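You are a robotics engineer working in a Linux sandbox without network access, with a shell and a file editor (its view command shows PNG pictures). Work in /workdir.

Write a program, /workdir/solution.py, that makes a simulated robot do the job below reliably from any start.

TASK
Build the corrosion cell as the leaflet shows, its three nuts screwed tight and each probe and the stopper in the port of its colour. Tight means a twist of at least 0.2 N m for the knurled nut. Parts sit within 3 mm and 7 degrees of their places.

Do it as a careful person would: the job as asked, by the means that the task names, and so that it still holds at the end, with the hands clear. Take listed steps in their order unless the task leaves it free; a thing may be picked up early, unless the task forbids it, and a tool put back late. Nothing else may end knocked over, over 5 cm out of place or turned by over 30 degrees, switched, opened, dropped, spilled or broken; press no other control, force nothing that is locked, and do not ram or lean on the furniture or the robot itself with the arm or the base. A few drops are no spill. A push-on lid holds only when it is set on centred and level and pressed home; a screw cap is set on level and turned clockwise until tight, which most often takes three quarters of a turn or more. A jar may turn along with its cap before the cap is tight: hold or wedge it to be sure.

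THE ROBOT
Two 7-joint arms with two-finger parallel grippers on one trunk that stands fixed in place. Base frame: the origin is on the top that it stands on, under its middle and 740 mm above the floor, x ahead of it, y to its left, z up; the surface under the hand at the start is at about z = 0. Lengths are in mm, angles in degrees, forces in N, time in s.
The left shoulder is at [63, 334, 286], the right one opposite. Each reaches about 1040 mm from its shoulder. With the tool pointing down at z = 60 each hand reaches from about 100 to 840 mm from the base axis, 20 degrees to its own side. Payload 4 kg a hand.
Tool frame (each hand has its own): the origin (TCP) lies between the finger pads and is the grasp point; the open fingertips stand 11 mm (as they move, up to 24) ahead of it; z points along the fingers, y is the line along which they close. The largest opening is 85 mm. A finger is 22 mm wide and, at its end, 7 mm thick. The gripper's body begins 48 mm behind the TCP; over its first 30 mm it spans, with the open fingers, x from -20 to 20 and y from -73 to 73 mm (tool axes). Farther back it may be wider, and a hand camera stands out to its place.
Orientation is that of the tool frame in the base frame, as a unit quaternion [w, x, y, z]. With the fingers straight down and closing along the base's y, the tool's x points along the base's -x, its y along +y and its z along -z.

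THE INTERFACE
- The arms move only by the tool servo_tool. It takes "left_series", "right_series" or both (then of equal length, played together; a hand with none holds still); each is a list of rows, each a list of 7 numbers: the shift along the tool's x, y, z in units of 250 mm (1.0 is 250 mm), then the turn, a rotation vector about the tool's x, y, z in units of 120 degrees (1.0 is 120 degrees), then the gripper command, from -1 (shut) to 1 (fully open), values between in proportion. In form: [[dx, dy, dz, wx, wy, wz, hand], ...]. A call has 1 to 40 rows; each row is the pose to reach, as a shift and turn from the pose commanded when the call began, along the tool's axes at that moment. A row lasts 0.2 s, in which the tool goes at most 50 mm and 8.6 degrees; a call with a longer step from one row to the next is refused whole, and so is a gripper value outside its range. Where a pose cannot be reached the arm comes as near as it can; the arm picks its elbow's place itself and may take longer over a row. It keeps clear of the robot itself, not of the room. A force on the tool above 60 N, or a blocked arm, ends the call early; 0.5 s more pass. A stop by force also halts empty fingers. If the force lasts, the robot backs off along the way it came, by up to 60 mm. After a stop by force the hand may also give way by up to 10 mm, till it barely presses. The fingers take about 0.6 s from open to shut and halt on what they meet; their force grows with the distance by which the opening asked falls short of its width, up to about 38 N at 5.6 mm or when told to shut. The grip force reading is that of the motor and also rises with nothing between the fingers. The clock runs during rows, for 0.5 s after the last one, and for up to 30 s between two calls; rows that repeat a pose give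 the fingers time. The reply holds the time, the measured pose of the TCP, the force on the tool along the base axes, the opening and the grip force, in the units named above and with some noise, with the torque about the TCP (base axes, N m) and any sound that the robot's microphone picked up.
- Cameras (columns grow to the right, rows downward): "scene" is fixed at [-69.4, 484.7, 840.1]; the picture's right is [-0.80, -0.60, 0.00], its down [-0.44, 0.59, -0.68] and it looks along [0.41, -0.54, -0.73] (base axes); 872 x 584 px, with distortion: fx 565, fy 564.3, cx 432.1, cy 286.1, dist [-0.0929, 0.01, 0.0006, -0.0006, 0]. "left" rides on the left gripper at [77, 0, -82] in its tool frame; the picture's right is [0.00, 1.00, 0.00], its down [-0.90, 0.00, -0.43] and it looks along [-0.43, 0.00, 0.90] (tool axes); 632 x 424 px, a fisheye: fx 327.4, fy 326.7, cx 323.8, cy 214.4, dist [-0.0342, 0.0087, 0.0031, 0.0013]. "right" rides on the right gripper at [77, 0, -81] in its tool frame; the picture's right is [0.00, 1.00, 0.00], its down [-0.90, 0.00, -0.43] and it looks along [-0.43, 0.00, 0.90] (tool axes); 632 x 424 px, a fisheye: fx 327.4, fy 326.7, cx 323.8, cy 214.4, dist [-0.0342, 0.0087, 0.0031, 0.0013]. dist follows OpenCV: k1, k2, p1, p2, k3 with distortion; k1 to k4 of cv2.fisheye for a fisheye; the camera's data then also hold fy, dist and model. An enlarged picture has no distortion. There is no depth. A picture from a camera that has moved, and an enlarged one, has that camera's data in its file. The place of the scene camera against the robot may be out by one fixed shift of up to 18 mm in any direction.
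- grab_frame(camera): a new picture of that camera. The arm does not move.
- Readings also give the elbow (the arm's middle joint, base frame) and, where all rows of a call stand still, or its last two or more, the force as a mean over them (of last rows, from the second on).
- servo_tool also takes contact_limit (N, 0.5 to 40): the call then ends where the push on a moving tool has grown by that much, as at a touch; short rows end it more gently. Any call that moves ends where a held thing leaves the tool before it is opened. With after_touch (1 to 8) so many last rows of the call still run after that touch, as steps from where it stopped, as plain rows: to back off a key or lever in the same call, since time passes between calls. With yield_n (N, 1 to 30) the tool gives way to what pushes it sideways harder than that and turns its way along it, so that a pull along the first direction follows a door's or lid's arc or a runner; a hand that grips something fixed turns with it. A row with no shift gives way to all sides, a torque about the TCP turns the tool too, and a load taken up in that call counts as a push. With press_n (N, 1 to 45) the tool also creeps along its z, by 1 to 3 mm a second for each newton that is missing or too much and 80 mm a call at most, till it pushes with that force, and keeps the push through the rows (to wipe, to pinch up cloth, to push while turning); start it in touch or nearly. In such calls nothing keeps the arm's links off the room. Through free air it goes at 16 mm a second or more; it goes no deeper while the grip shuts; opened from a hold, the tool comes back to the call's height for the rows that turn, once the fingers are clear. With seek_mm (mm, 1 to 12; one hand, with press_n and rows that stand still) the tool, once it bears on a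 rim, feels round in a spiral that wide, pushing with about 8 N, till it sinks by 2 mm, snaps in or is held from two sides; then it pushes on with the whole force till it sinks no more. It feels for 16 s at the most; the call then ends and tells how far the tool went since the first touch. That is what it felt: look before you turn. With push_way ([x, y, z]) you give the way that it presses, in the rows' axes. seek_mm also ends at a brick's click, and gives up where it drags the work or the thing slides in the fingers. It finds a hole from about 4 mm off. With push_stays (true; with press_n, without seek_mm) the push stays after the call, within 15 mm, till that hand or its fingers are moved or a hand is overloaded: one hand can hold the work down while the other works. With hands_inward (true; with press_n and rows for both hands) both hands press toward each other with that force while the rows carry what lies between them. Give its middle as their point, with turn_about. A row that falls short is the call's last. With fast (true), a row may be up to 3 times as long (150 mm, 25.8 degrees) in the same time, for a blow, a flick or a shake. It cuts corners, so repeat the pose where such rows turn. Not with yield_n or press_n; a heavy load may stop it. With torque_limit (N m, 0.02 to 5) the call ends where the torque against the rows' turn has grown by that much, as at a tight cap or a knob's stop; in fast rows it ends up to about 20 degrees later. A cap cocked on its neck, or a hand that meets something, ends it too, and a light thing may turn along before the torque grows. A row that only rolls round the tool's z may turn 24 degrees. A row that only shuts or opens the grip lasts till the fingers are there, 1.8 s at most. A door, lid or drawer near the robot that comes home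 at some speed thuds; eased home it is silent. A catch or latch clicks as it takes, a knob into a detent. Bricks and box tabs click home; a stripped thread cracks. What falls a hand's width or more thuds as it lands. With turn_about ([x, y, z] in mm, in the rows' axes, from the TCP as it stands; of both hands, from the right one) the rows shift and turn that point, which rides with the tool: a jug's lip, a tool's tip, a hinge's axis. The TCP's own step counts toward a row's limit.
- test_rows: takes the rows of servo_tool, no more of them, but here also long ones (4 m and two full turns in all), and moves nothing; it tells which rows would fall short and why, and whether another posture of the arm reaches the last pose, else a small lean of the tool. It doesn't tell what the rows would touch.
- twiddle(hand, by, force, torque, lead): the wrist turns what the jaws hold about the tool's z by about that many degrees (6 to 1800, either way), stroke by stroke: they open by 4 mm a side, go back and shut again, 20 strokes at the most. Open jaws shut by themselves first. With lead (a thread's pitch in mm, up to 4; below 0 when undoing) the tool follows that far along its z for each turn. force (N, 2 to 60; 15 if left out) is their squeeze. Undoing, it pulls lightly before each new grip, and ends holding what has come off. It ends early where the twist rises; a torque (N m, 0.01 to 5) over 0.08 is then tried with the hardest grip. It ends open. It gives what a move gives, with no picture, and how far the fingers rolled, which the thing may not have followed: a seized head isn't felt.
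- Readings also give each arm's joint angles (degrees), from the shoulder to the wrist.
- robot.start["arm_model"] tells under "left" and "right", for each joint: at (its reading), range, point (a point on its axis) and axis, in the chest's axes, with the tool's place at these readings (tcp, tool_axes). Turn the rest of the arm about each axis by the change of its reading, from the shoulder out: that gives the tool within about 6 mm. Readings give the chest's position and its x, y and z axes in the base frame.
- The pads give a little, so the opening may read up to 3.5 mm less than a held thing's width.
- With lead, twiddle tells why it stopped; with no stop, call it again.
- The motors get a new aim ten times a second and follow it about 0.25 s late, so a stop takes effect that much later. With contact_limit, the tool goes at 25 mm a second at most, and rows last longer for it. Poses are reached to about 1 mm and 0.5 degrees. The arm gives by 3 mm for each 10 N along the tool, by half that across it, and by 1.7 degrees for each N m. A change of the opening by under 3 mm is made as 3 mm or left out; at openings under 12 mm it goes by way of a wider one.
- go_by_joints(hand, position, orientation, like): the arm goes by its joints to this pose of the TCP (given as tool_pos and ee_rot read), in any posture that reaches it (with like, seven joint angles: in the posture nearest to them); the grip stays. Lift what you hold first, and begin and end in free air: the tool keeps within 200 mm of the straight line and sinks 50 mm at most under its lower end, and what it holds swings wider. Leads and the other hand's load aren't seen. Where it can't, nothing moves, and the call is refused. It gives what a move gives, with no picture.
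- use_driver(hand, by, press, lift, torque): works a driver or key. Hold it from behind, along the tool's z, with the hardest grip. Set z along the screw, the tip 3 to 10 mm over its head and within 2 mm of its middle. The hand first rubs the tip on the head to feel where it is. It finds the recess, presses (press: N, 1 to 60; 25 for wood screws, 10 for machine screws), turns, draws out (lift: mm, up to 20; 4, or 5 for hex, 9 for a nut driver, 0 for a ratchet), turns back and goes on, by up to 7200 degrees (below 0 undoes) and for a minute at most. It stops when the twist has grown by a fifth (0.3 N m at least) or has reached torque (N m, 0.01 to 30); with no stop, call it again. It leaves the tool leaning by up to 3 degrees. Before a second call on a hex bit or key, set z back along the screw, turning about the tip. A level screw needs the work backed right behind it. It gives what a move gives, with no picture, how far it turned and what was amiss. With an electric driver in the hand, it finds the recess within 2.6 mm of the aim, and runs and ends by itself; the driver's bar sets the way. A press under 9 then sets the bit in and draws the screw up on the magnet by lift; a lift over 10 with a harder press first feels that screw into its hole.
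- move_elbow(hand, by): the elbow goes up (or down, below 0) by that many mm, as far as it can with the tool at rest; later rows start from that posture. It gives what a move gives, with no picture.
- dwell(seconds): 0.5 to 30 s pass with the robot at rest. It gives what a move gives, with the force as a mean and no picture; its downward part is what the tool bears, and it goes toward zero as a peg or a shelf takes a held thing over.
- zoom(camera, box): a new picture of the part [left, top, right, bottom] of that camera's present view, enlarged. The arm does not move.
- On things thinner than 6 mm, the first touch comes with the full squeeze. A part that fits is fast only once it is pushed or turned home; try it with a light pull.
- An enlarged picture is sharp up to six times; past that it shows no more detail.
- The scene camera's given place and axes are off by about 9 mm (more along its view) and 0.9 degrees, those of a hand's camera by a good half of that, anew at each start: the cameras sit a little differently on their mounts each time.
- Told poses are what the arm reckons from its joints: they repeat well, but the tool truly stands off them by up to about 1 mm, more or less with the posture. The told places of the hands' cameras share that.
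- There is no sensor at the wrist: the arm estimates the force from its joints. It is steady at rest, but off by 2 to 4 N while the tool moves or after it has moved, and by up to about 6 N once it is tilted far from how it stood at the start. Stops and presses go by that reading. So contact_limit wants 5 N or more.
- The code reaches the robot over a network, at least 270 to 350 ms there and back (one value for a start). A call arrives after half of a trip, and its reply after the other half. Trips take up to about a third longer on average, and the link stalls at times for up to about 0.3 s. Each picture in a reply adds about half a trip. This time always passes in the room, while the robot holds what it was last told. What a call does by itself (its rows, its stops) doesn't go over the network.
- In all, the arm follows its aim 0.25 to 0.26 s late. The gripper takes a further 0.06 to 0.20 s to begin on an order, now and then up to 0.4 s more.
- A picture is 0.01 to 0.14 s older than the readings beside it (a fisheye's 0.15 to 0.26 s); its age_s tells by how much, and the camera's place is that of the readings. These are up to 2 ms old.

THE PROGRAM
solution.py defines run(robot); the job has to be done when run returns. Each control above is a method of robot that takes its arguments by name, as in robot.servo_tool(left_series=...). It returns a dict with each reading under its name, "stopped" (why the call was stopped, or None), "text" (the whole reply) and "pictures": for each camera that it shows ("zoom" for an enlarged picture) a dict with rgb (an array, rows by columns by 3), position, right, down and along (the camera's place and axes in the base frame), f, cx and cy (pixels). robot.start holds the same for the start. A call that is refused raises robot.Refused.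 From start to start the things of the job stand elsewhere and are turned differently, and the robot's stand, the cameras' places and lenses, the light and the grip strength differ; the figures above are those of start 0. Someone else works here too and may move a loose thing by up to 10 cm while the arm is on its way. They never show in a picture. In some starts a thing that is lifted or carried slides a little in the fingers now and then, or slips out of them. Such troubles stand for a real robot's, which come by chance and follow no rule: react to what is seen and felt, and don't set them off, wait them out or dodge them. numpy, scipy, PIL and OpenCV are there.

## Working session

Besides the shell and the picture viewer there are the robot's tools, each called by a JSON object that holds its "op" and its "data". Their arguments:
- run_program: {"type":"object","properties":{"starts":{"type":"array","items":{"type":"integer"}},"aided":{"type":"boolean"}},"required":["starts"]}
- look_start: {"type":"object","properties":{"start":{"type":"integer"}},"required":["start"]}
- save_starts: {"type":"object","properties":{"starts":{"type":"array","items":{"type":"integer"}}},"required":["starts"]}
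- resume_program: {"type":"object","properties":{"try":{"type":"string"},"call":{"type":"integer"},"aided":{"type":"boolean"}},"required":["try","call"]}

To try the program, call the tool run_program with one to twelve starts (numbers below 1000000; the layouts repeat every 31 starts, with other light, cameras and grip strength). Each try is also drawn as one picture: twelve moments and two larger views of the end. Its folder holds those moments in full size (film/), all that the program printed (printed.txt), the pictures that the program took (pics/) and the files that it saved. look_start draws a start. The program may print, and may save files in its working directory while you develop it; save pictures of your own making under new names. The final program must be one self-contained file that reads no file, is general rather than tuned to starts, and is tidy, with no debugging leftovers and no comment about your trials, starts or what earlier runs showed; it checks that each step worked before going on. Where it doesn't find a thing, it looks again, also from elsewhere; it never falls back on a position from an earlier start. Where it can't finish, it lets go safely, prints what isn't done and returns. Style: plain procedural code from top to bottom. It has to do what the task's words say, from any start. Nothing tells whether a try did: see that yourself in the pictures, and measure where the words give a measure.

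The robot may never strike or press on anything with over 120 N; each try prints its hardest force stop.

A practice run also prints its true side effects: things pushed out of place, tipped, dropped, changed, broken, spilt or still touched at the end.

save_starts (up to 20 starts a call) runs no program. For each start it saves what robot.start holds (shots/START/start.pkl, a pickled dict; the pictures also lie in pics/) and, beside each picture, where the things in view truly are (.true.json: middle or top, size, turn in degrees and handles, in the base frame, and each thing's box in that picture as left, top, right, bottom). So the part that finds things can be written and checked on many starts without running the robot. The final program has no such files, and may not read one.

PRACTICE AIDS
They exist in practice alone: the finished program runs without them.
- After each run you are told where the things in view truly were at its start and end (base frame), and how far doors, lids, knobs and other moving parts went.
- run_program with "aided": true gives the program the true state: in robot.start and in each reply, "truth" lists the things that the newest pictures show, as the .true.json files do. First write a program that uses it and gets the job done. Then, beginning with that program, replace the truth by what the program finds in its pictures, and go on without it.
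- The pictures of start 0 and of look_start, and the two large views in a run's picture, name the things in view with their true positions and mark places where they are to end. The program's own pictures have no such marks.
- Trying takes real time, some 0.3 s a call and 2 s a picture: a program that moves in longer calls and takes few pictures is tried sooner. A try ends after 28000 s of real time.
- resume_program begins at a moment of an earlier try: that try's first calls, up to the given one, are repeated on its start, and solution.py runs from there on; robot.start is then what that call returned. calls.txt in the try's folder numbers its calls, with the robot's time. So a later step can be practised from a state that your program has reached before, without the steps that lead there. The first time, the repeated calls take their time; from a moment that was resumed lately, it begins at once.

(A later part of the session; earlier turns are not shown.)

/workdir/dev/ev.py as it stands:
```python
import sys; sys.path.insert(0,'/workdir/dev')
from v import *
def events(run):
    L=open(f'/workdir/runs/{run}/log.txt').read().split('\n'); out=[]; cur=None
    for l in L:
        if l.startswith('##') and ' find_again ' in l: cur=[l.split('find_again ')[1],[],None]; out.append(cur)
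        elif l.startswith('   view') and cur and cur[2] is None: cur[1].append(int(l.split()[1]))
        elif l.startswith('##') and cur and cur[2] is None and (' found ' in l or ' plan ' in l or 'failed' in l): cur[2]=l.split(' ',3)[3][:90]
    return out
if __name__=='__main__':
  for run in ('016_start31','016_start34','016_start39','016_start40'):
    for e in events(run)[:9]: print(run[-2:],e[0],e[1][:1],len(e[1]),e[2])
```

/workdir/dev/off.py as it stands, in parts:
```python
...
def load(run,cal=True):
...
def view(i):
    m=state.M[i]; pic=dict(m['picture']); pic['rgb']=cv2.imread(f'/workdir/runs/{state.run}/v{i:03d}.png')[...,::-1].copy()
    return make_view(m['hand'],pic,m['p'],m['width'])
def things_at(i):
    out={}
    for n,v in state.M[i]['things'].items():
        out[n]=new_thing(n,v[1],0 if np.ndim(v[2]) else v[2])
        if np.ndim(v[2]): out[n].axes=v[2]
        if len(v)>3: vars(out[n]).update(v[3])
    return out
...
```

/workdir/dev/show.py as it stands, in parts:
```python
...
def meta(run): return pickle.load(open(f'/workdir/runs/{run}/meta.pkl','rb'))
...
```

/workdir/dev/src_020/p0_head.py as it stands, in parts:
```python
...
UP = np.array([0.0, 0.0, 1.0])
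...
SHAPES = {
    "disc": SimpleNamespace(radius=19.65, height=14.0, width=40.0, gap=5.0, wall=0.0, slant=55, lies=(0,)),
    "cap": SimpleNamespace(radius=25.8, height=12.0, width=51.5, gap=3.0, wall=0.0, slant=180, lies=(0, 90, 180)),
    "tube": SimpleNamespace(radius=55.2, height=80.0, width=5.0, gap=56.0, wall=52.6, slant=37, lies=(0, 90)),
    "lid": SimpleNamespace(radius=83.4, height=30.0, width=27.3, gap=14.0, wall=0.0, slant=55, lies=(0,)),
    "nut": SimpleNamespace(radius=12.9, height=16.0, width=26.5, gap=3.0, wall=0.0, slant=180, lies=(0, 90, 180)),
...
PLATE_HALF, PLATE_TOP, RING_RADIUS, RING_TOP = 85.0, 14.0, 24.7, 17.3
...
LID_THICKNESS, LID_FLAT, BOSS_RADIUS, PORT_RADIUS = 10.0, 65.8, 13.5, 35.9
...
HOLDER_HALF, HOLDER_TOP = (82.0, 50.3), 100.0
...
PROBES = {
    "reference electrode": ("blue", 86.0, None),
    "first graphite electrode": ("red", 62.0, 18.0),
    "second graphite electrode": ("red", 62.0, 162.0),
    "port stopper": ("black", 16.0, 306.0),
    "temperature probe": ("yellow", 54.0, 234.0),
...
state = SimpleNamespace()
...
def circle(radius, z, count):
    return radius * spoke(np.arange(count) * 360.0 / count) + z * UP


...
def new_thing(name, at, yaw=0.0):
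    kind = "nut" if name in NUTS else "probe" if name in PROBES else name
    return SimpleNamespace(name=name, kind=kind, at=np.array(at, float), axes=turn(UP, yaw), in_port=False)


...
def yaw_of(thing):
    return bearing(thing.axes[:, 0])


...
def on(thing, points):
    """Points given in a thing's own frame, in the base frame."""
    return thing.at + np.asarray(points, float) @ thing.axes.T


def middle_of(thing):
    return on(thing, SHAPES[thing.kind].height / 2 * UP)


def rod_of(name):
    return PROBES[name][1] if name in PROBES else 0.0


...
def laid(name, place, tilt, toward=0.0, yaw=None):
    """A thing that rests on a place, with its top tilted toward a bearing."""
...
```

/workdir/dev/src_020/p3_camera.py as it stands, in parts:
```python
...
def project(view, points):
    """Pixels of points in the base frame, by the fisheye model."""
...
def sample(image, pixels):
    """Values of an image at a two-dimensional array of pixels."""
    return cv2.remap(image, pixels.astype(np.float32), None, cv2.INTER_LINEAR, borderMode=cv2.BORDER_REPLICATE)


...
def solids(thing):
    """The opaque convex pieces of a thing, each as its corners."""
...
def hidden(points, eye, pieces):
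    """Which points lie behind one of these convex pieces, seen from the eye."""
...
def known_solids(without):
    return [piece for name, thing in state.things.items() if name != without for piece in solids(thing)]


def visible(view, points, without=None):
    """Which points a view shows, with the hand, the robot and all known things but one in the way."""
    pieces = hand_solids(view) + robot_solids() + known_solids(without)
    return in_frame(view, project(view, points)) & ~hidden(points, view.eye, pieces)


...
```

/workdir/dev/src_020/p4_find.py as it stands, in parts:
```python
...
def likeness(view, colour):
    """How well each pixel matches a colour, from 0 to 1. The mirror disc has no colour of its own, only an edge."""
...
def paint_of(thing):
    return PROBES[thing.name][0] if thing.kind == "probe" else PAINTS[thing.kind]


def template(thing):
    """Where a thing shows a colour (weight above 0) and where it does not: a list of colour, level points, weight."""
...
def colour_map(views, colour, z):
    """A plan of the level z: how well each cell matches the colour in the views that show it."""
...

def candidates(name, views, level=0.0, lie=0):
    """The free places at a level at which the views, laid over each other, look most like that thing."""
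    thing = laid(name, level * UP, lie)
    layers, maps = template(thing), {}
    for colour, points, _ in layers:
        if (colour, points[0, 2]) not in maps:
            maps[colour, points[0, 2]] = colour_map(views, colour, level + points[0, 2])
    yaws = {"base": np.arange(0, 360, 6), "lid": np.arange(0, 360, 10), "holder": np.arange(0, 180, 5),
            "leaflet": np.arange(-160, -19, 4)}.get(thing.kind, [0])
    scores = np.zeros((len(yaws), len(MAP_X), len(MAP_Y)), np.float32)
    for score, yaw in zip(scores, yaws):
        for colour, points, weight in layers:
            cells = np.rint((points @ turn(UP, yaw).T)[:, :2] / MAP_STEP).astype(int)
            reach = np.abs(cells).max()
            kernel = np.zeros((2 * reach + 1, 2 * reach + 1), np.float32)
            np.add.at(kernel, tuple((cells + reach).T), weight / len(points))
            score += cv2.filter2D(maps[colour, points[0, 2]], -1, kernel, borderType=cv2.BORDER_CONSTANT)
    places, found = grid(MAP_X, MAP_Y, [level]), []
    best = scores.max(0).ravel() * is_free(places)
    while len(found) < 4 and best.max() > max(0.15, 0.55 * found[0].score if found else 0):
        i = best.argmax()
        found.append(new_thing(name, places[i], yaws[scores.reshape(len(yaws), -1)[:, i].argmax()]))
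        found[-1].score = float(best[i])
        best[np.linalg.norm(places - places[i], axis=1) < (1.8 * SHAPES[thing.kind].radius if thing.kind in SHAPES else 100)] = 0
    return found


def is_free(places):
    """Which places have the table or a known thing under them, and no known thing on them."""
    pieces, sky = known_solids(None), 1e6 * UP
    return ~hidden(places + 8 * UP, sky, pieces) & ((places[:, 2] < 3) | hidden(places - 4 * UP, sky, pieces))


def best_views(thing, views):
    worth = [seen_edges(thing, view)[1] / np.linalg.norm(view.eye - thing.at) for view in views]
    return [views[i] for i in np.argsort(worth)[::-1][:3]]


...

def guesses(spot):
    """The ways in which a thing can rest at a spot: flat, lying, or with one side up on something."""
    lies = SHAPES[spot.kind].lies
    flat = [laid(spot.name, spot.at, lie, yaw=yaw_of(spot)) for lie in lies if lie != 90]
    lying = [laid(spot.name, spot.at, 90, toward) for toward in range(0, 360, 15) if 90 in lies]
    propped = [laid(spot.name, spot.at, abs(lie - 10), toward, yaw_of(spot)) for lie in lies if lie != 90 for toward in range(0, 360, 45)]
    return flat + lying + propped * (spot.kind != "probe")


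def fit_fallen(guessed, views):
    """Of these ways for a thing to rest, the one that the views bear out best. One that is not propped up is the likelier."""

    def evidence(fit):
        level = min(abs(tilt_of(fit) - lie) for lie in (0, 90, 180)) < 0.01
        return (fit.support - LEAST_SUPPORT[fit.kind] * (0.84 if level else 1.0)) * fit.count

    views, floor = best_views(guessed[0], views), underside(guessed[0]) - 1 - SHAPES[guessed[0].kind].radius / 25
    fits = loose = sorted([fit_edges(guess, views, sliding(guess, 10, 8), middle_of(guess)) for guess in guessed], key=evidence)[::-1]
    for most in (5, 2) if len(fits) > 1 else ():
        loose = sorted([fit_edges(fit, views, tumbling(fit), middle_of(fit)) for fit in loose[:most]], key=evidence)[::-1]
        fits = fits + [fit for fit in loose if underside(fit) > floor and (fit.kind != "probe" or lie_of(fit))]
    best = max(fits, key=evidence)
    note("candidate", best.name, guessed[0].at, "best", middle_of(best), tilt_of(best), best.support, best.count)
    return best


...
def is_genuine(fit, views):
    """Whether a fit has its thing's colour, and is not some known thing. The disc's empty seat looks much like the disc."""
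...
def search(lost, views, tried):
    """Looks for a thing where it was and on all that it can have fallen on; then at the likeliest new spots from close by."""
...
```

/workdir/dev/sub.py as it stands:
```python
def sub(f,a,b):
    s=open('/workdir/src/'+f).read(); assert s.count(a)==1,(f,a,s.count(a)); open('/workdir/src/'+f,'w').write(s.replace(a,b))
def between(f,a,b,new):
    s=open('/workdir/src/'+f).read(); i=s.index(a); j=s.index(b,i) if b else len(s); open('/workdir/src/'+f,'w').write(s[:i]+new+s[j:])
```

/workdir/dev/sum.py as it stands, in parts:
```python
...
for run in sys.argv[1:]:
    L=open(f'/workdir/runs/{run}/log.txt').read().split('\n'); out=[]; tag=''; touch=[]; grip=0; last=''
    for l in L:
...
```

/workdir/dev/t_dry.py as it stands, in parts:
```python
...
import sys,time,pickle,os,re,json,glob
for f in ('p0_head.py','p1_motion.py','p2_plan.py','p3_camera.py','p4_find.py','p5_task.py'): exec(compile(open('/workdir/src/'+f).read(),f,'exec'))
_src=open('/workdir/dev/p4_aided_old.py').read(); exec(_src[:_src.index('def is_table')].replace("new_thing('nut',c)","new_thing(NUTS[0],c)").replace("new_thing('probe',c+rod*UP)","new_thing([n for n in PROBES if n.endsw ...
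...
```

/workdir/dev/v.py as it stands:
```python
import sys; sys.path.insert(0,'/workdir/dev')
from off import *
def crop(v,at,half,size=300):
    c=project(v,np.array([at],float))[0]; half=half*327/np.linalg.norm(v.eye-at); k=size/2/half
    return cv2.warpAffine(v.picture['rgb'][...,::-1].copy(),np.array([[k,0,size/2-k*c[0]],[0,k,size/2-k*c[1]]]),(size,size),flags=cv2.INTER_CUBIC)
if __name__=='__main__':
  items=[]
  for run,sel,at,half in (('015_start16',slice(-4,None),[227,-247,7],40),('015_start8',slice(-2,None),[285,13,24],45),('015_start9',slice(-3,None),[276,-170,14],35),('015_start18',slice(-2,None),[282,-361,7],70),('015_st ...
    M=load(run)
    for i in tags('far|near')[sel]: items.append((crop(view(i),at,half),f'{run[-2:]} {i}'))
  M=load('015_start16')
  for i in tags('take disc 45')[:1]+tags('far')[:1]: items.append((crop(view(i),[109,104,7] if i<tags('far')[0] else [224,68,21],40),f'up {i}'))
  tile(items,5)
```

```bash
cd /workdir && cat dev/t_fall.py; echo ----; cat dev/t_fallen.py | head -40; echo ----; cat dev/truth.py | head -40; python3 - <<'EOF'
import pickle
m=pickle.load(open('/workdir/runs/020_start140/meta.pkl','rb'))
print(len(m)); print(m[-1]['truth'][:2]); print([x['tag'] for x in m[-60:-45]])
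EOF
du -sh runs; df -h /workdir | tail -1
```

```text
# dry run of the recovery planning with random fallen poses
exec(open('/workdir/dev/t_dry.py').read().split("if __name__")[0])
def note(*a):
    if len(a)>1 and isinstance(a[1],str) and a[1] in state.things: CUR[0]=a[1]
    if a[0]=='plan': PLAN[0]=a[2]; L.append('<%s %d>%d c%.0f%s>'%(a[2].hand[0],a[2].lean,a[2].lean+a[2].tip,a[2].cost,'S'*a[2].goal.seat+('E%d'%a[2].skew)*bool(a[2].skew)))
    assert len(L)<9,'LOOP'
    if a[0]=='carry' and a[2]-a[3]/50>6: L.append('c%.1f z%.0f'%(a[2]-a[3]/50,a[3]))
ORDER=['disc','cap','tube','lid',*NUTS,*PROBES]
def setup(name,rng):
    survey()
    for n,s in zip(NUTS,STUD_BEARINGS): state.studs[n]=s
    for n in ORDER[:ORDER.index(name)]:
        t=state.things[n]; g=seat_of(n); t.at=g.at-6*UP*(n in NUTS); t.axes=g.axes; t.in_port=n in PROBES; state.cell.append(n)
    start=state.things[name].at; rows=obstacles([name]); rows=rows[rows[:,2]-rows[:,3]<125]
    for _ in range(999):
        at=level_with(start+(seat_of(name).at-start)*rng.uniform()+rng.normal(0,45,3),0); lie=rng.choice(SHAPES[state.things[name].kind].lies[1:])
        t=laid(name,at,lie,rng.uniform(0,360)); sh=SHAPES[t.kind]
        pts=on(t,np.vstack([drum(sh.radius,0,sh.height,12),np.outer(np.linspace(0,-rod_of(name),8),UP)]))
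        if (np.linalg.norm(pts[:,None,:2]-rows[None,:,:2],axis=2)-rows[:,3]).min()>8: state.things[name]=t; return t,(np.linalg.norm(middle_of(t)[:2]-rows[:,:2],axis=1)-rows[:,3]).min()
if __name__=='__main__':
  for S in map(int,sys.argv[2:]):
    rng=np.random.default_rng(S)
    for name in ('cap','tube',NUTS[1],NUTS[2],'reference electrode','first graphite electrode','port stopper','temperature probe','gas tube'):
        if not re.search(sys.argv[1],name): continue
        L=[]; W=set(); t0=time.time(); r=Fake(); begin(r); t,free=setup(name,rng); s=f'{S} {name[:8]} {t.at.round()} {lie_of(t)} free {free:.0f}'
        try: fit_part(name)
        except (Unfinished,AssertionError) as e: L.append('FAIL '+str(e)[:60])
        print(s,'%.0fs'%(time.time()-t0),' '.join(L),str(sorted(W)[:2]) if W else '',flush=True)
----
# offline: fit_fallen on logged find_again events; the truth gives the rough spot
import sys; sys.path.insert(0,'/workdir/dev')
from v import *
from ev import events
def true_of(name,ids,near):
    th=new_thing(name,near); key={'probe':name.replace('first ','').replace('second ','')}.get(th.kind,th.kind)
    c=[t for i in ids for t in state.M[i]['truth'] or [] if t['name'].endswith(key) and (th.kind=='probe' or t['name']!='gas tube')]
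    return min(c,key=lambda t:apart(t['centre'],near)) if c else None
CASES=[('016_start31','cap',range(33,39),(210,84,0)),('016_start31','tube',range(48,54),(140,-86,0)),('016_start31','first nut',range(70,76),(386,192,0)),('016_start31','second nut',range(104,110),(354,82,0)),
('016_start34','tube',range(48,54),(264,-110,0)),('016_start39','cap',range(33,37),(145,-278,0)),('016_start39','cap',range(33,35),(145,-278,0)),('016_start39','tube',range(506,512),(297,171,0)),('016_start39','first nut',range(549,553),(570,146,0)),
('016_start39','second nut',range(642,648),(225,167,0)),('016_start39','reference electrode',range(670,676),(310,241,0)),('016_start40','tube',range(46,51),(245,-272,0)),
('014_start6','tube',range(56,59),(168,232,0)),('015_start8','disc',range(38,43),(285,13,14)),('015_start9','first nut',range(53,56),(276,-170,0)),('015_start16','disc',range(38,41),(227,-247,0))]
if __name__=='__main__':
  items=[]
  for run,name,ids,at in CASES:
    if len(sys.argv)>1 and not re.search(sys.argv[1],run+name): continue
    load(run); state.things=things_at(ids[0]); state.things.pop(name,None); vs=[view(i) for i in ids]; t0=time.time()
    fit=fit_fallen(guesses(new_thing(name,np.array(at)+[3,-3,0])),vs); t=true_of(name,ids,at)
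    print(run,name,middle_of(fit).round(1),'tilt %.1f sup %.2f n %d'%(tilt_of(fit),fit.support,fit.count),is_genuine(fit,vs),'| true',t and (t['centre'],t['tilt']),'%.1fs'%(time.time()-t0))
    items.append((draw(best_views(fit,vs)[0],fit,220),run[-2:]+name[:6]))
  tile(items,6)
----
import json,glob,numpy as np
def load_truth(s):
    T={}
    for f in glob.glob(f'/workdir/shots/{s}/pics/*.true.json'):
        for t in json.load(open(f))['things']: T[(t['name'],tuple(t['centre']))]=t
    return list(T.values())
def things_from(truth,new_thing,spoke):
    out={}; n=0; g=0
    for t in truth:
        c=np.array([*t['centre'][:2],t['foot_top_z'][0]],float); y=t['yaw']; k=t['name']
        if k=='cell base': out['base']=new_thing('base',c,y)
        elif k=='leaflet': out['leaflet']=new_thing('leaflet',c-96.5*spoke(y+90.),y)
        elif k=='electrode holder': out['holder']=new_thing('holder',c,y)
        elif k=='cell lid': out['lid']=new_thing('lid',c-8.5*spoke(y+90.),y)
        elif k=='knurled nut': out[("first nut", "second nut", "third nut")[n]]=new_thing('nut',c); n+=1
        elif k in('polished sample disc','masking cap','cell tube'): kk=k.split()[-1]; out[kk]=new_thing(kk,c)
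        else:
            if k=='graphite electrode': k=('first ','second ')[g]+k; g+=1
            out[k]=new_thing('probe',[*c[:2],100])
    return out
147
[{'name': 'cell base', 'centre': [299.0, 10.0, 61.0], 'size': [170.0, 170.0, 121.0], 'yaw': -88.0, 'tilt': 0, 'foot_top_z': [0.0, 121.0]}, {'name': 'polished sample disc', 'centre': [109.0, 105.0, 7.0], 'size': [40.0, 40.0, 14.0], 'yaw': 85.0, 'tilt': 0, 'foot_top_z': [0.0, 14.0]}]
[('cal', 'right', 170, 110), ('cal', 'right', 170, 110), ('cal', 'left', 170, -110), ('take', 'temperature probe', 45), ('take', 'temperature probe', 0), ('lifted', 'temperature probe'), ('cal', 'right', 330, 0), ('cal', 'right', 330, 70), ('cal', 'right', 330, -70), ('cal', 'left', 170, 0), ('cal', 'left', 170, 110), ('cal', 'left', 170, -110), ('take', 'first nut', 45), ('take', 'first nut', 0), ('lifted', 'first nut')]
8.7G	runs
/dev/vda        252G   11G   72G  13% /
```

```bash
cd /workdir && cat > dev/bench.py <<'EOF'
# episodes of find_again from the logs: run, name, view ids, truth
import sys,glob,re,pickle; sys.path.insert(0,'/workdir/dev')
from off import *
def centre_of(t):
    if t.kind=='probe': return on(t,((26 if t.name=='port stopper' else 34)-rod_of(t.name))/2*UP)
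    if t.kind=='lid': return on(t,[0,8.8,15])
    return middle_of(t)
def key_of(name): return name.replace('first ','').replace('second ','').replace('third ','')
def matches(t,name): return t['name'].endswith(key_of(name)) and (name in PROBES or t['name']!='gas tube')
def collect():
    out=[]
    for d in sorted(glob.glob('/workdir/runs/0[12][0-9]_start*')):
        run=d.split('/')[-1]
        if run<'014' or not os.path.exists(d+'/meta.pkl'): continue
        M=load(run); ep=None; eps=[]
        for l in open(d+'/log.txt'):
            m=re.match(r'## \S+ \S+ (\S+) ?(.*)',l)
            if m and m[1]=='find_again': ep=dict(run=run,name=m[2].strip(),ids=[]); eps.append(ep)
            elif m and m[1] in('found','failed','plan','end','take'): ep=None
            elif ep is not None and l.startswith('   view'): ep['ids'].append(int(l.split()[1]))
        for ep in eps:
            name,ids=ep['name'],ep['ids']
            if not ids or name=='base': continue
            known=[centre_of(t) for n,t in things_at(ids[0]).items() if n!=name and key_of(n)==key_of(name)]
            c=[t for i in ids[::-1] for t in M[i]['truth'] or [] if matches(t,name) and all(np.linalg.norm(np.array(t['centre'])-k)>9 for k in known)]
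            ep['true']=c[0] if c else None
            ep['kinds']=''.join('S' if M[i]['tag'][0]=='survey' else 'O' if M[i]['tag'][0]=='cal' and M[i]['tag'][2]==330 else 'c' for i in ids)
            if len(out)<1 or sum(o['run']==run and o['name']==name for o in out)<4: out.append(ep)
    pickle.dump(out,open('/workdir/dev/episodes.pkl','wb')); return out
def episodes(): return pickle.load(open('/workdir/dev/episodes.pkl','rb'))
def enter(ep):
    M=load(ep['run']); state.things=things_at(ep['ids'][0]); state.things.pop(ep['name'],None)
    for i in range(ep['ids'][0],-1,-1):
        if ep['name'] in M[i]['things']: return things_at(i)[ep['name']]
def is_right(fit,ep): return ep['true'] is not None and np.linalg.norm(centre_of(fit)-ep['true']['centre'])<(14 if fit.kind in('probe','tube','lid') else 8)
if __name__=='__main__':
    E=collect(); import collections
    print(len(E),collections.Counter((key_of(e['name']),e['true'] is not None) for e in E))
    print([(k,e['run'][:3]+e['run'][9:],e['name'][:9],e['kinds'][:12]) for k,e in enumerate(E) if e['true'] is None])
EOF
python3 dev/bench.py
```

```text
177 Counter({('nut', True): 34, ('tube', True): 25, ('cap', True): 18, ('disc', True): 17, ('graphite electrode', True): 14, ('lid', True): 14, ('reference electrode', True): 13, ('temperature probe', True): 12, ('nut', False): 10, ('port stopper', True): 9, ('temperature probe', False): 4, ('gas tube', True): 4, ('tube', False): 1, ('reference electrode', False): 1, ('graphite electrode', False): 1})
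[(20, '01511', 'tube', 'OOO'), (26, '01631', 'second nu', 'OOOccc'), (37, '01639', 'first nut', 'OOOc'), (38, '01639', 'first nut', 'OOOccc'), (39, '01639', 'second nu', 'OOO'), (40, '01639', 'second nu', 'OOO'), (41, '01639', 'second nu', 'OOO'), (42, '01639', 'second nu', 'OOOccc'), (43, '01639', 'reference', 'OOOccc'), (44, '01639', 'temperatu', 'OOOccccccSSS'), (45, '01639', 'temperatu', 'OOOccccccSSS'), (46, '01639', 'temperatu', 'OOOcccccSSSS'), (47, '01639', 'temperatu', 'OOOccccccSSS'), (88, '01747', 'second nu', 'OOOccc'), (89, '01747', 'first gra', 'OOccc'), (116, '01994', 'second nu', 'OOccc'), (121, '01996', 'first nut', 'OOOccc')]
```

```bash
cd /workdir && cat > /tmp/e2.py <<'EOF'
import sys; sys.path.insert(0,'/workdir/dev')
from sub import *
sub('p4_find.py','''def candidates(name, views, level=0.0, lie=0):
    """The free places at a level at which the views, laid over each other, look most like that thing."""
    thing = laid(name, level * UP, lie)
    layers, maps = template(thing), {}
    for colour, points, _ in layers:
        if (colour, points[0, 2]) not in maps:
            maps[colour, points[0, 2]] = colour_map(views, colour, level + points[0, 2])''','''def candidates(name, views, level=0.0, lie=0, lift=0.0):
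    """The free places at a level over which the views, laid over each other, look most like that thing."""
    thing = laid(name, level * UP, lie)
    layers, maps = template(thing), {}
    for colour, points, _ in layers:
        if (colour, points[0, 2]) not in maps:
            maps[colour, points[0, 2]] = colour_map(views, colour, level + lift + points[0, 2])''')
sub('p4_find.py','found.append(new_thing(name, places[i], yaws','found.append(new_thing(name, places[i] + lift * UP, yaws')
between('p4_find.py','def is_free(places):','def best_views','''def is_free(places):
    """Which places lie on the table, the base, the holder or the lid, and have no known thing on them."""
    faces, sky = [solids(thing)[0] for thing in state.things.values() if thing.kind in ("base", "holder", "lid")], 1e6 * UP
    return ~hidden(places + 3 * UP, sky, known_solids(None)) & ((places[:, 2] < 3) | hidden(places - 3 * UP, sky, faces))


''')
between('p4_find.py','def guesses(spot):','def fit_fallen','''def guesses(spot, lies):
    """The ways in which a thing can rest at a spot with these lies: flat, lying, or with one side up on something."""
    flat = [laid(spot.name, spot.at, lie, yaw=yaw_of(spot)) for lie in lies if lie != 90]
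    lying = [laid(spot.name, spot.at, 90, toward) for toward in range(0, 360, 15) if 90 in lies]
    propped = [laid(spot.name, spot.at, abs(lie - 10), toward, yaw_of(spot)) for lie in lies if lie != 90 for toward in range(0, 360, 45)]
    return flat + lying + propped * (spot.kind != "probe")


def likely_spots(name, views):
    """Where the colours hint at a thing on all that it can have fallen on, the best first: each a score and guesses."""
    thing, spots = new_thing(name, [0, 0, 0]), []
    for level in [0.0, PLATE_TOP, HOLDER_TOP] + [lid.at[2] + LID_THICKNESS for lid in state.things.values() if lid.kind == "lid"]:
        if thing.kind == "probe":  # It lies, stands on its rod, or has its rod in a hole.
            ways = [(90, 0.0, (90,)), (0, rod_of(name), (0,))] + [(0, 0.0, (0,))] * (level > rod_of(name) + PLATE_TOP)
        else:
            ways = [(lie, 0.0, SHAPES[thing.kind].lies) for lie in SHAPES[thing.kind].lies[:2]]
        for lie, lift, lies in ways:
            spots += [(spot.score, guesses(spot, lies)) for spot in candidates(name, views, level, lie, lift)]
    return sorted(spots, key=lambda spot: -spot[0])


''')
EOF
python3 /tmp/e2.py; cat > dev/t_search.py <<'EOF'
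# rough stage of the search on the logged episodes; dumps the features of each candidate
from bench import *
def shares(fit,views):
    shape=SHAPES[fit.kind]; colour=paint_of(fit); out=[]
    inner=on(fit,circle(max(0.7*shape.radius,shape.wall),0.75*shape.height,24))
    for v in views:
        sh=visible(v,inner,fit.name)
        if sh.mean()>0.5: out.append((sample(likeness(v,colour),project(v,inner[sh])[None])>0.1).mean())
    return out
E=episodes(); part=int(sys.argv[1]); pat=sys.argv[2]; R={}
for k,ep in enumerate(E):
    if ep['true'] is None or not re.search(pat,ep['name']) or k%2!=part: continue
    lost=enter(ep); n=len(ep['kinds'])-len(ep['kinds'].lstrip('O')); views=[view(i) for i in ep['ids'][:n]]; t0=time.time()
    if 'holder' not in state.things or not views: continue
    options=[(0.6,[lost])]
    for score,g in likely_spots(ep['name'],views):
        if len(options)<9 and all(np.linalg.norm(middle_of(g[0])-middle_of(o[0]))>8 or len(o)!=len(g) for _,o in options[1:]): options.append((score,g))
    rows=[]
    for score,g in options:
        f=fit_fallen(g,views); rows.append(dict(score=score,fit=f,g=g,right=is_right(f,ep),near=np.linalg.norm(middle_of(f)-ep['true']['centre']),sh=shares(f,views),gen=is_genuine(f,views)))
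    R[k]=rows; print(k,ep['run'][:3]+ep['run'][9:],ep['name'][:12],'%.0fs'%(time.time()-t0),' '.join(('*' if r['right'] else '')+'%.2f/%.2f/%d/%.1f'%(r['score'],r['fit'].support,r['fit'].count,np.mean(r['sh'] or [0])) for r in rows),flush=True)
    pickle.dump(R,open(f'/tmp/rough_{sys.argv[3]}_{part}.pkl','wb'))
EOF
export OMP_NUM_THREADS=1 OPENBLAS_NUM_THREADS=1; cd dev; (timeout 560 python3 t_search.py 0 'electrode|stopper|probe|gas' probe > /tmp/s0.txt 2>&1 &); timeout 560 python3 t_search.py 1 'electrode|stopper|probe|gas' probe > /tmp/s1.txt 2>&1; sleep 8; sort -n /tmp/s0.txt /tmp/s1.txt | cut -c1-200
```

```text
                   ~~~~~~~~~~~~^^^^^^^^^^^^^^^^^^
                   ~~~~~~~~~~~~^^^^^^^^^^^^^^^^^^
    for score,g in likely_spots(ep['name'],views):
    for score,g in likely_spots(ep['name'],views):
  File "/workdir/dev/t_search.py", line 16, in <module>
  File "/workdir/dev/t_search.py", line 16, in <module>
  File "p4_find.py", line 287, in likely_spots
  File "p4_find.py", line 287, in likely_spots
Traceback (most recent call last):
Traceback (most recent call last):
TypeError: can't multiply sequence by non-int of type 'numpy.bool'
TypeError: can't multiply sequence by non-int of type 'numpy.bool'
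```

```bash
cd /workdir && python3 - <<'EOF'
import sys; sys.path.insert(0,'dev')
from sub import *
sub('p4_find.py','''            ways = [(90, 0.0, (90,)), (0, rod_of(name), (0,))] + [(0, 0.0, (0,))] * (level > rod_of(name) + PLATE_TOP)
''','''            ways = [(90, 0.0, (90,)), (0, rod_of(name), (0,))] + ([(0, 0.0, (0,))] if level > rod_of(name) + 5 else [])
''')
EOF
export OMP_NUM_THREADS=1 OPENBLAS_NUM_THREADS=1; cd dev; (timeout 560 python3 t_search.py 0 'electrode|stopper|probe|gas' probe > /tmp/s0.txt 2>&1 &); timeout 560 python3 t_search.py 1 'electrode|stopper|probe|gas' probe > /tmp/s1.txt 2>&1; sleep 8; sort -n /tmp/s0.txt /tmp/s1.txt | cut -c1-200
```

```text
2 0140 first graphi 11s *0.60/0.89/149/0.9 0.58/0.28/223/0.0 *0.55/0.89/150/0.9 0.48/0.91/155/0.0 0.46/0.30/210/0.0 0.31/0.46/160/0.8 0.28/0.39/104/0.4 0.28/0.40/206/0.0 0.27/0.41/226/0.4
27 01631 reference el 6s 0.60/0.00/0/0.0 *0.51/0.88/150/0.9 0.42/0.23/261/0.5 0.16/0.58/112/0.0 0.15/0.59/156/0.5
28 01631 reference el 6s 0.60/0.54/152/0.6 *0.52/0.89/151/0.8 0.45/0.25/261/0.6 0.17/0.60/156/0.5 0.16/0.62/104/0.0
29 01631 reference el 6s 0.60/0.58/152/0.6 *0.50/0.91/150/0.9 0.44/0.24/286/0.4 0.21/0.42/104/0.2 0.20/0.45/127/0.0 0.20/0.46/80/0.2 0.18/0.63/97/0.7 0.16/0.55/91/0.6
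30 01631 reference el 6s 0.60/0.55/152/0.6 *0.54/0.92/150/0.9 0.43/0.23/292/0.3 0.28/0.49/79/0.3 0.21/0.39/104/0.2 0.21/0.46/134/0.0 0.18/0.57/97/0.5 0.16/0.55/91/0.6
31 01631 temperature  4s 0.60/0.00/0/0.0 *0.57/0.96/152/1.0 0.54/0.28/242/0.0 0.15/0.40/155/0.1
32 01631 temperature  5s 0.60/0.51/156/0.8 *0.54/0.94/151/1.0 0.51/0.31/261/0.2 0.15/0.49/114/0.1 0.15/0.41/155/0.2
64 01737 first graphi 9s 0.60/0.25/45/0.0 *0.79/0.86/299/1.0 0.65/0.96/104/0.0 0.49/0.40/154/0.8 0.31/0.49/101/0.3 0.30/0.41/172/1.0 0.28/0.69/81/0.0 0.28/0.43/154/0.6 0.26/0.42/104/0.6
65 01737 port stopper 7s 0.60/0.28/156/0.0 *0.60/0.87/219/1.0 *0.56/0.86/224/1.0 0.54/0.43/52/1.0 *0.53/0.42/151/0.9 0.52/0.32/83/1.0 0.52/0.38/52/1.0 0.51/0.29/83/1.0 0.49/0.38/52/0.6
79 01744 first graphi 9s 0.60/0.30/52/0.0 *0.83/0.83/302/1.0 0.66/0.93/71/0.0 0.47/0.29/154/0.8 0.29/0.48/90/0.0 0.26/0.46/50/0.2 0.21/0.47/149/0.6 0.20/0.46/77/0.3 0.20/0.39/197/0.0
80 01744 first graphi 12s 0.60/0.03/250/0.0 *0.82/0.90/262/1.0 0.46/0.23/149/0.7 0.32/0.41/176/0.5 0.32/0.35/206/0.8 0.31/0.60/114/0.7 0.30/0.44/195/0.3 0.29/0.39/290/0.5 0.28/0.44/287/0.0
81 01744 port stopper 8s 0.60/0.17/155/0.0 *0.65/0.83/211/1.0 *0.59/0.83/223/1.0 0.54/0.34/137/1.0 0.52/0.25/139/0.0 0.51/0.37/236/1.0 0.50/0.45/151/0.9 0.47/0.33/149/0.9 0.47/0.43/213/1.0
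92 01870 gas tube 4s *0.60/0.31/84/0.6 0.58/0.39/210/0.8 *0.51/0.46/127/0.8 0.28/0.43/151/0.5 0.16/0.38/127/0.3
93 01870 gas tube 5s *0.60/0.60/148/0.8 0.54/0.41/212/0.8 *0.48/0.48/126/0.9 0.26/0.35/151/0.4
94 01870 gas tube 4s *0.60/0.45/134/0.7 0.61/0.42/177/0.7 *0.54/0.37/127/0.9 0.23/0.25/151/0.4
95 01870 gas tube 4s *0.60/0.45/134/0.7 0.65/0.37/202/0.0 *0.58/0.39/131/0.9 0.25/0.19/150/0.4
109 019105 reference el 5s *0.60/0.90/149/0.8 0.56/0.25/243/0.8 *0.47/0.89/131/0.8 0.25/0.49/104/0.0 0.21/0.43/101/0.2 0.20/0.46/103/0.2 0.18/0.45/103/0.4 0.17/0.16/127/0.1
125 020124 reference el 5s 0.60/0.18/154/0.0 *0.85/0.93/235/1.0 0.74/0.48/72/1.0 0.29/0.47/155/0.0 0.23/0.56/97/0.6 0.21/0.36/134/0.1 0.17/0.51/96/0.6
126 020124 first graphi 10s 0.60/0.17/154/0.0 *0.79/0.75/275/1.0 *0.63/0.77/254/1.0 0.60/0.93/155/0.0 0.50/0.42/119/0.7 0.41/0.38/143/0.0 0.34/0.43/231/0.4 0.34/0.37/225/0.6 0.32/0.42/228/0.8
127 020124 port stopper 6s 0.60/0.34/153/0.5 0.63/0.43/203/1.0 0.59/0.43/151/1.0 *0.55/0.72/149/1.0 0.52/0.25/155/1.0 0.40/0.22/155/1.0 0.39/0.45/154/0.8 0.39/0.28/135/0.9 0.33/0.49/194/1.0
128 020124 temperature  7s 0.60/0.20/126/0.0 *0.90/0.75/258/1.0 0.54/0.32/154/0.6 0.31/0.21/154/0.2 0.27/0.26/154/0.3 0.21/0.46/178/0.2 0.19/0.34/302/0.6 0.16/0.45/155/0.5
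129 020124 temperature  4s 0.60/0.15/242/0.2 *0.81/0.73/241/1.0 0.69/0.25/123/0.9
130 020124 temperature  5s 0.60/0.43/151/1.0 0.75/0.46/208/1.0 *0.68/0.48/100/1.0 0.36/0.40/149/0.6 0.19/0.31/131/0.3
134 020126 reference el 7s 0.60/0.25/104/0.0 *0.84/0.95/249/1.0 0.36/0.33/120/0.3 0.25/0.34/155/0.3 0.24/0.38/141/0.4 0.23/0.18/155/0.1 0.19/0.32/199/0.0 0.19/0.43/136/0.6 0.16/0.23/154/0.2
135 020126 reference el 6s 0.60/0.07/262/0.0 *0.85/0.81/295/1.0 0.33/0.30/153/0.5 0.22/0.20/155/0.4 0.19/0.39/155/0.0 0.16/0.51/149/0.4
136 020126 first graphi 9s 0.60/0.14/98/0.0 *0.77/0.80/144/1.0 0.48/0.87/103/0.0 0.45/0.39/83/0.4 0.38/0.36/103/0.4 0.37/0.27/100/0.6 0.28/0.36/262/0.4 0.27/0.39/96/0.0 0.26/0.37/234/0.6
137 020126 first graphi 10s *0.60/0.93/250/1.0 *0.79/0.94/249/1.0 0.71/0.94/154/0.0 0.43/0.25/126/0.6 0.34/0.39/206/0.0 0.32/0.41/151/1.0 0.32/0.39/196/0.0 0.28/0.43/103/0.6 0.28/0.45/170/0.5
138 020126 port stopper 9s 0.60/0.14/153/0.0 0.59/0.38/51/0.7 0.57/0.62/54/1.0 0.57/0.29/52/1.0 0.49/0.49/83/1.0 *0.47/0.37/223/0.6 0.46/0.46/128/0.7 0.44/0.34/127/1.0 0.41/0.48/68/1.0
139 020126 temperature  5s 0.60/0.25/145/0.0 *0.46/0.73/240/1.0 0.28/0.31/154/0.5 0.15/0.32/154/0.5
141 020129 reference el 7s 0.60/0.14/137/0.0 *0.43/0.76/122/0.8 0.23/0.32/143/0.2 0.21/0.38/171/0.0 0.19/0.38/175/0.0 0.16/0.52/141/0.6
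142 020129 first graphi 12s 0.60/0.11/156/0.0 *0.80/0.74/216/1.0 0.66/0.88/155/0.0 0.39/0.47/171/0.0 0.39/0.34/243/0.8 0.38/0.42/217/0.4 0.37/0.40/250/0.7 0.36/0.33/110/0.6 0.35/0.43/227/0.5
143 020129 port stopper 6s 0.60/0.11/155/0.0 0.68/0.42/130/1.0 *0.65/0.70/222/1.0 0.63/0.33/114/1.0 0.59/0.22/122/0.6 0.55/0.32/92/0.8 0.53/0.45/68/0.7 0.52/0.24/52/1.0 *0.52/0.41/151/0.8
144 020129 temperature  10s 0.60/0.21/52/0.0 *0.73/0.84/150/1.0 0.61/0.24/152/0.6 0.50/0.41/196/0.6 0.34/0.52/114/0.7 0.33/0.37/260/0.3 0.32/0.47/230/0.8 0.31/0.39/261/0.0 0.23/0.43/52/1.0
150 020132 reference el 9s 0.60/0.17/149/0.0 *0.57/0.44/153/0.8 0.33/0.76/28/0.5 0.33/0.19/155/0.5 0.32/0.20/137/0.7 0.32/0.29/276/0.5 0.31/0.23/194/0.7 0.27/0.46/75/0.5 0.25/0.43/145/0.0
151 020132 first graphi 8s 0.60/0.19/96/0.0 *0.68/0.82/202/1.0 0.61/0.91/51/0.0 0.56/0.33/51/0.7 0.53/0.52/90/0.9 *0.50/0.82/202/1.0 0.41/0.14/99/0.0 0.39/0.35/153/0.8 0.32/0.40/264/0.0
152 020132 port stopper 7s 0.60/0.20/155/0.2 *0.73/0.74/204/1.0 0.65/0.72/45/1.0 0.61/0.37/154/0.8 0.57/0.24/103/0.8 0.55/0.48/51/0.6 0.54/0.66/57/1.0 *0.54/0.74/204/1.0 0.52/0.19/68/0.0
153 020132 temperature  7s 0.60/0.15/104/0.0 *0.49/0.94/150/1.0 0.47/0.25/260/0.0 0.27/0.36/52/0.5 0.22/0.40/85/0.7 0.21/0.35/88/0.0 0.20/0.40/46/0.5
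156 020134 reference el 9s 0.60/0.14/101/0.0 *0.76/0.90/278/1.0 *0.57/0.90/278/1.0 *0.56/0.90/263/1.0 0.38/0.32/155/0.5 0.26/0.53/228/0.0 0.24/0.52/123/0.0 0.21/0.51/154/0.5 0.19/0.42/154/0.2
157 020134 first graphi 7s 0.60/0.12/101/0.0 0.58/0.92/51/0.0 0.57/0.30/51/0.5 *0.55/0.72/150/0.9 0.48/0.35/152/0.4 0.41/0.39/219/0.3 0.36/0.52/85/0.0 0.33/0.42/243/1.0 0.28/0.40/152/0.6
158 020134 first graphi 7s 0.60/0.58/114/0.6 *0.78/0.72/154/0.9 0.63/0.41/155/0.4 0.62/0.83/143/0.0 0.34/0.29/154/0.4 0.32/0.35/258/0.4 0.31/0.36/253/0.3 0.29/0.25/154/0.6 0.28/0.35/127/0.3
159 020134 port stopper 8s 0.60/0.15/102/0.0 0.74/0.47/126/1.0 0.55/0.38/123/1.0 0.53/0.36/149/1.0 0.51/0.44/94/0.0 0.50/0.12/153/1.0 0.48/0.33/104/0.6 0.48/0.42/52/0.6 0.45/0.19/149/1.0
160 020134 temperature  9s 0.60/0.24/103/0.0 *0.76/0.77/152/1.0 0.59/0.37/146/0.5 0.49/0.38/246/1.0 0.35/0.37/207/0.0 0.28/0.33/241/0.5 0.26/0.39/192/0.6 0.18/0.15/155/0.2 0.18/0.31/104/0.6
161 020134 temperature  8s 0.60/0.34/158/0.1 *0.66/0.69/151/1.0 0.41/0.48/142/0.3 0.28/0.42/175/0.0 0.28/0.32/95/0.1 0.26/0.35/267/0.0 0.25/0.47/230/0.4 0.24/0.32/102/0.6 0.22/0.47/114/0.6
164 020137 reference el 6s 0.60/0.21/154/0.0 *0.80/0.85/258/1.0 0.37/0.38/153/0.1 0.26/0.51/133/0.0 0.22/0.48/103/0.2 0.21/0.50/97/0.6 0.20/0.45/103/0.2 0.17/0.58/86/0.6 0.16/0.30/151/0.2
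165 020137 first graphi 11s 0.60/0.23/51/0.0 *0.82/0.85/243/0.9 0.68/0.92/146/0.0 0.48/0.35/148/0.7 *0.47/0.86/236/0.9 0.33/0.37/239/0.8 0.32/0.37/269/0.4 0.31/0.40/211/0.0 0.31/0.45/236/0.4
166 020137 port stopper 7s 0.60/0.13/154/0.0 *0.67/0.87/139/1.0 0.63/0.65/99/1.0 *0.56/0.87/140/1.0 0.56/0.28/104/1.0 0.45/0.43/122/0.0 0.44/0.41/136/0.7 0.39/0.69/79/0.0 0.34/0.60/99/0.9
167 020137 temperature  7s 0.60/0.24/103/0.0 *0.86/0.74/277/1.0 0.49/0.39/153/0.7 0.20/0.50/188/0.4 0.18/0.39/259/0.0 0.16/0.46/114/0.6
171 020140 reference el 7s 0.60/0.08/150/0.0 *0.76/0.89/173/1.0 *0.56/0.91/168/1.0 0.35/0.30/128/0.6 0.28/0.48/196/0.0 0.22/0.47/156/0.5 0.20/0.25/148/0.2 0.18/0.56/132/0.7 0.17/0.40/156/0.2
172 020140 first graphi 10s 0.60/0.21/156/0.0 *0.79/0.87/286/1.0 0.69/0.94/155/0.0 *0.53/0.88/274/1.0 0.43/0.32/153/0.7 0.35/0.37/205/0.0 0.30/0.40/253/0.9 0.27/0.37/241/0.5 0.26/0.34/197/0.7
173 020140 first graphi 9s 0.60/0.30/246/0.5 *0.77/0.87/256/1.0 *0.58/0.88/256/1.0 0.48/0.36/149/0.7 0.27/0.39/146/0.3 0.25/0.52/76/0.6 0.23/0.37/194/0.0 0.22/0.42/27/0.0 0.21/0.84/32/0.0
175 020140 temperature  7s 0.60/0.16/103/0.0 *0.83/0.71/264/1.0 0.54/0.32/151/0.6 0.24/0.41/159/0.0 0.24/0.22/127/0.2 0.22/0.62/75/0.5 0.21/0.45/132/0.4 0.19/0.32/93/0.4
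```

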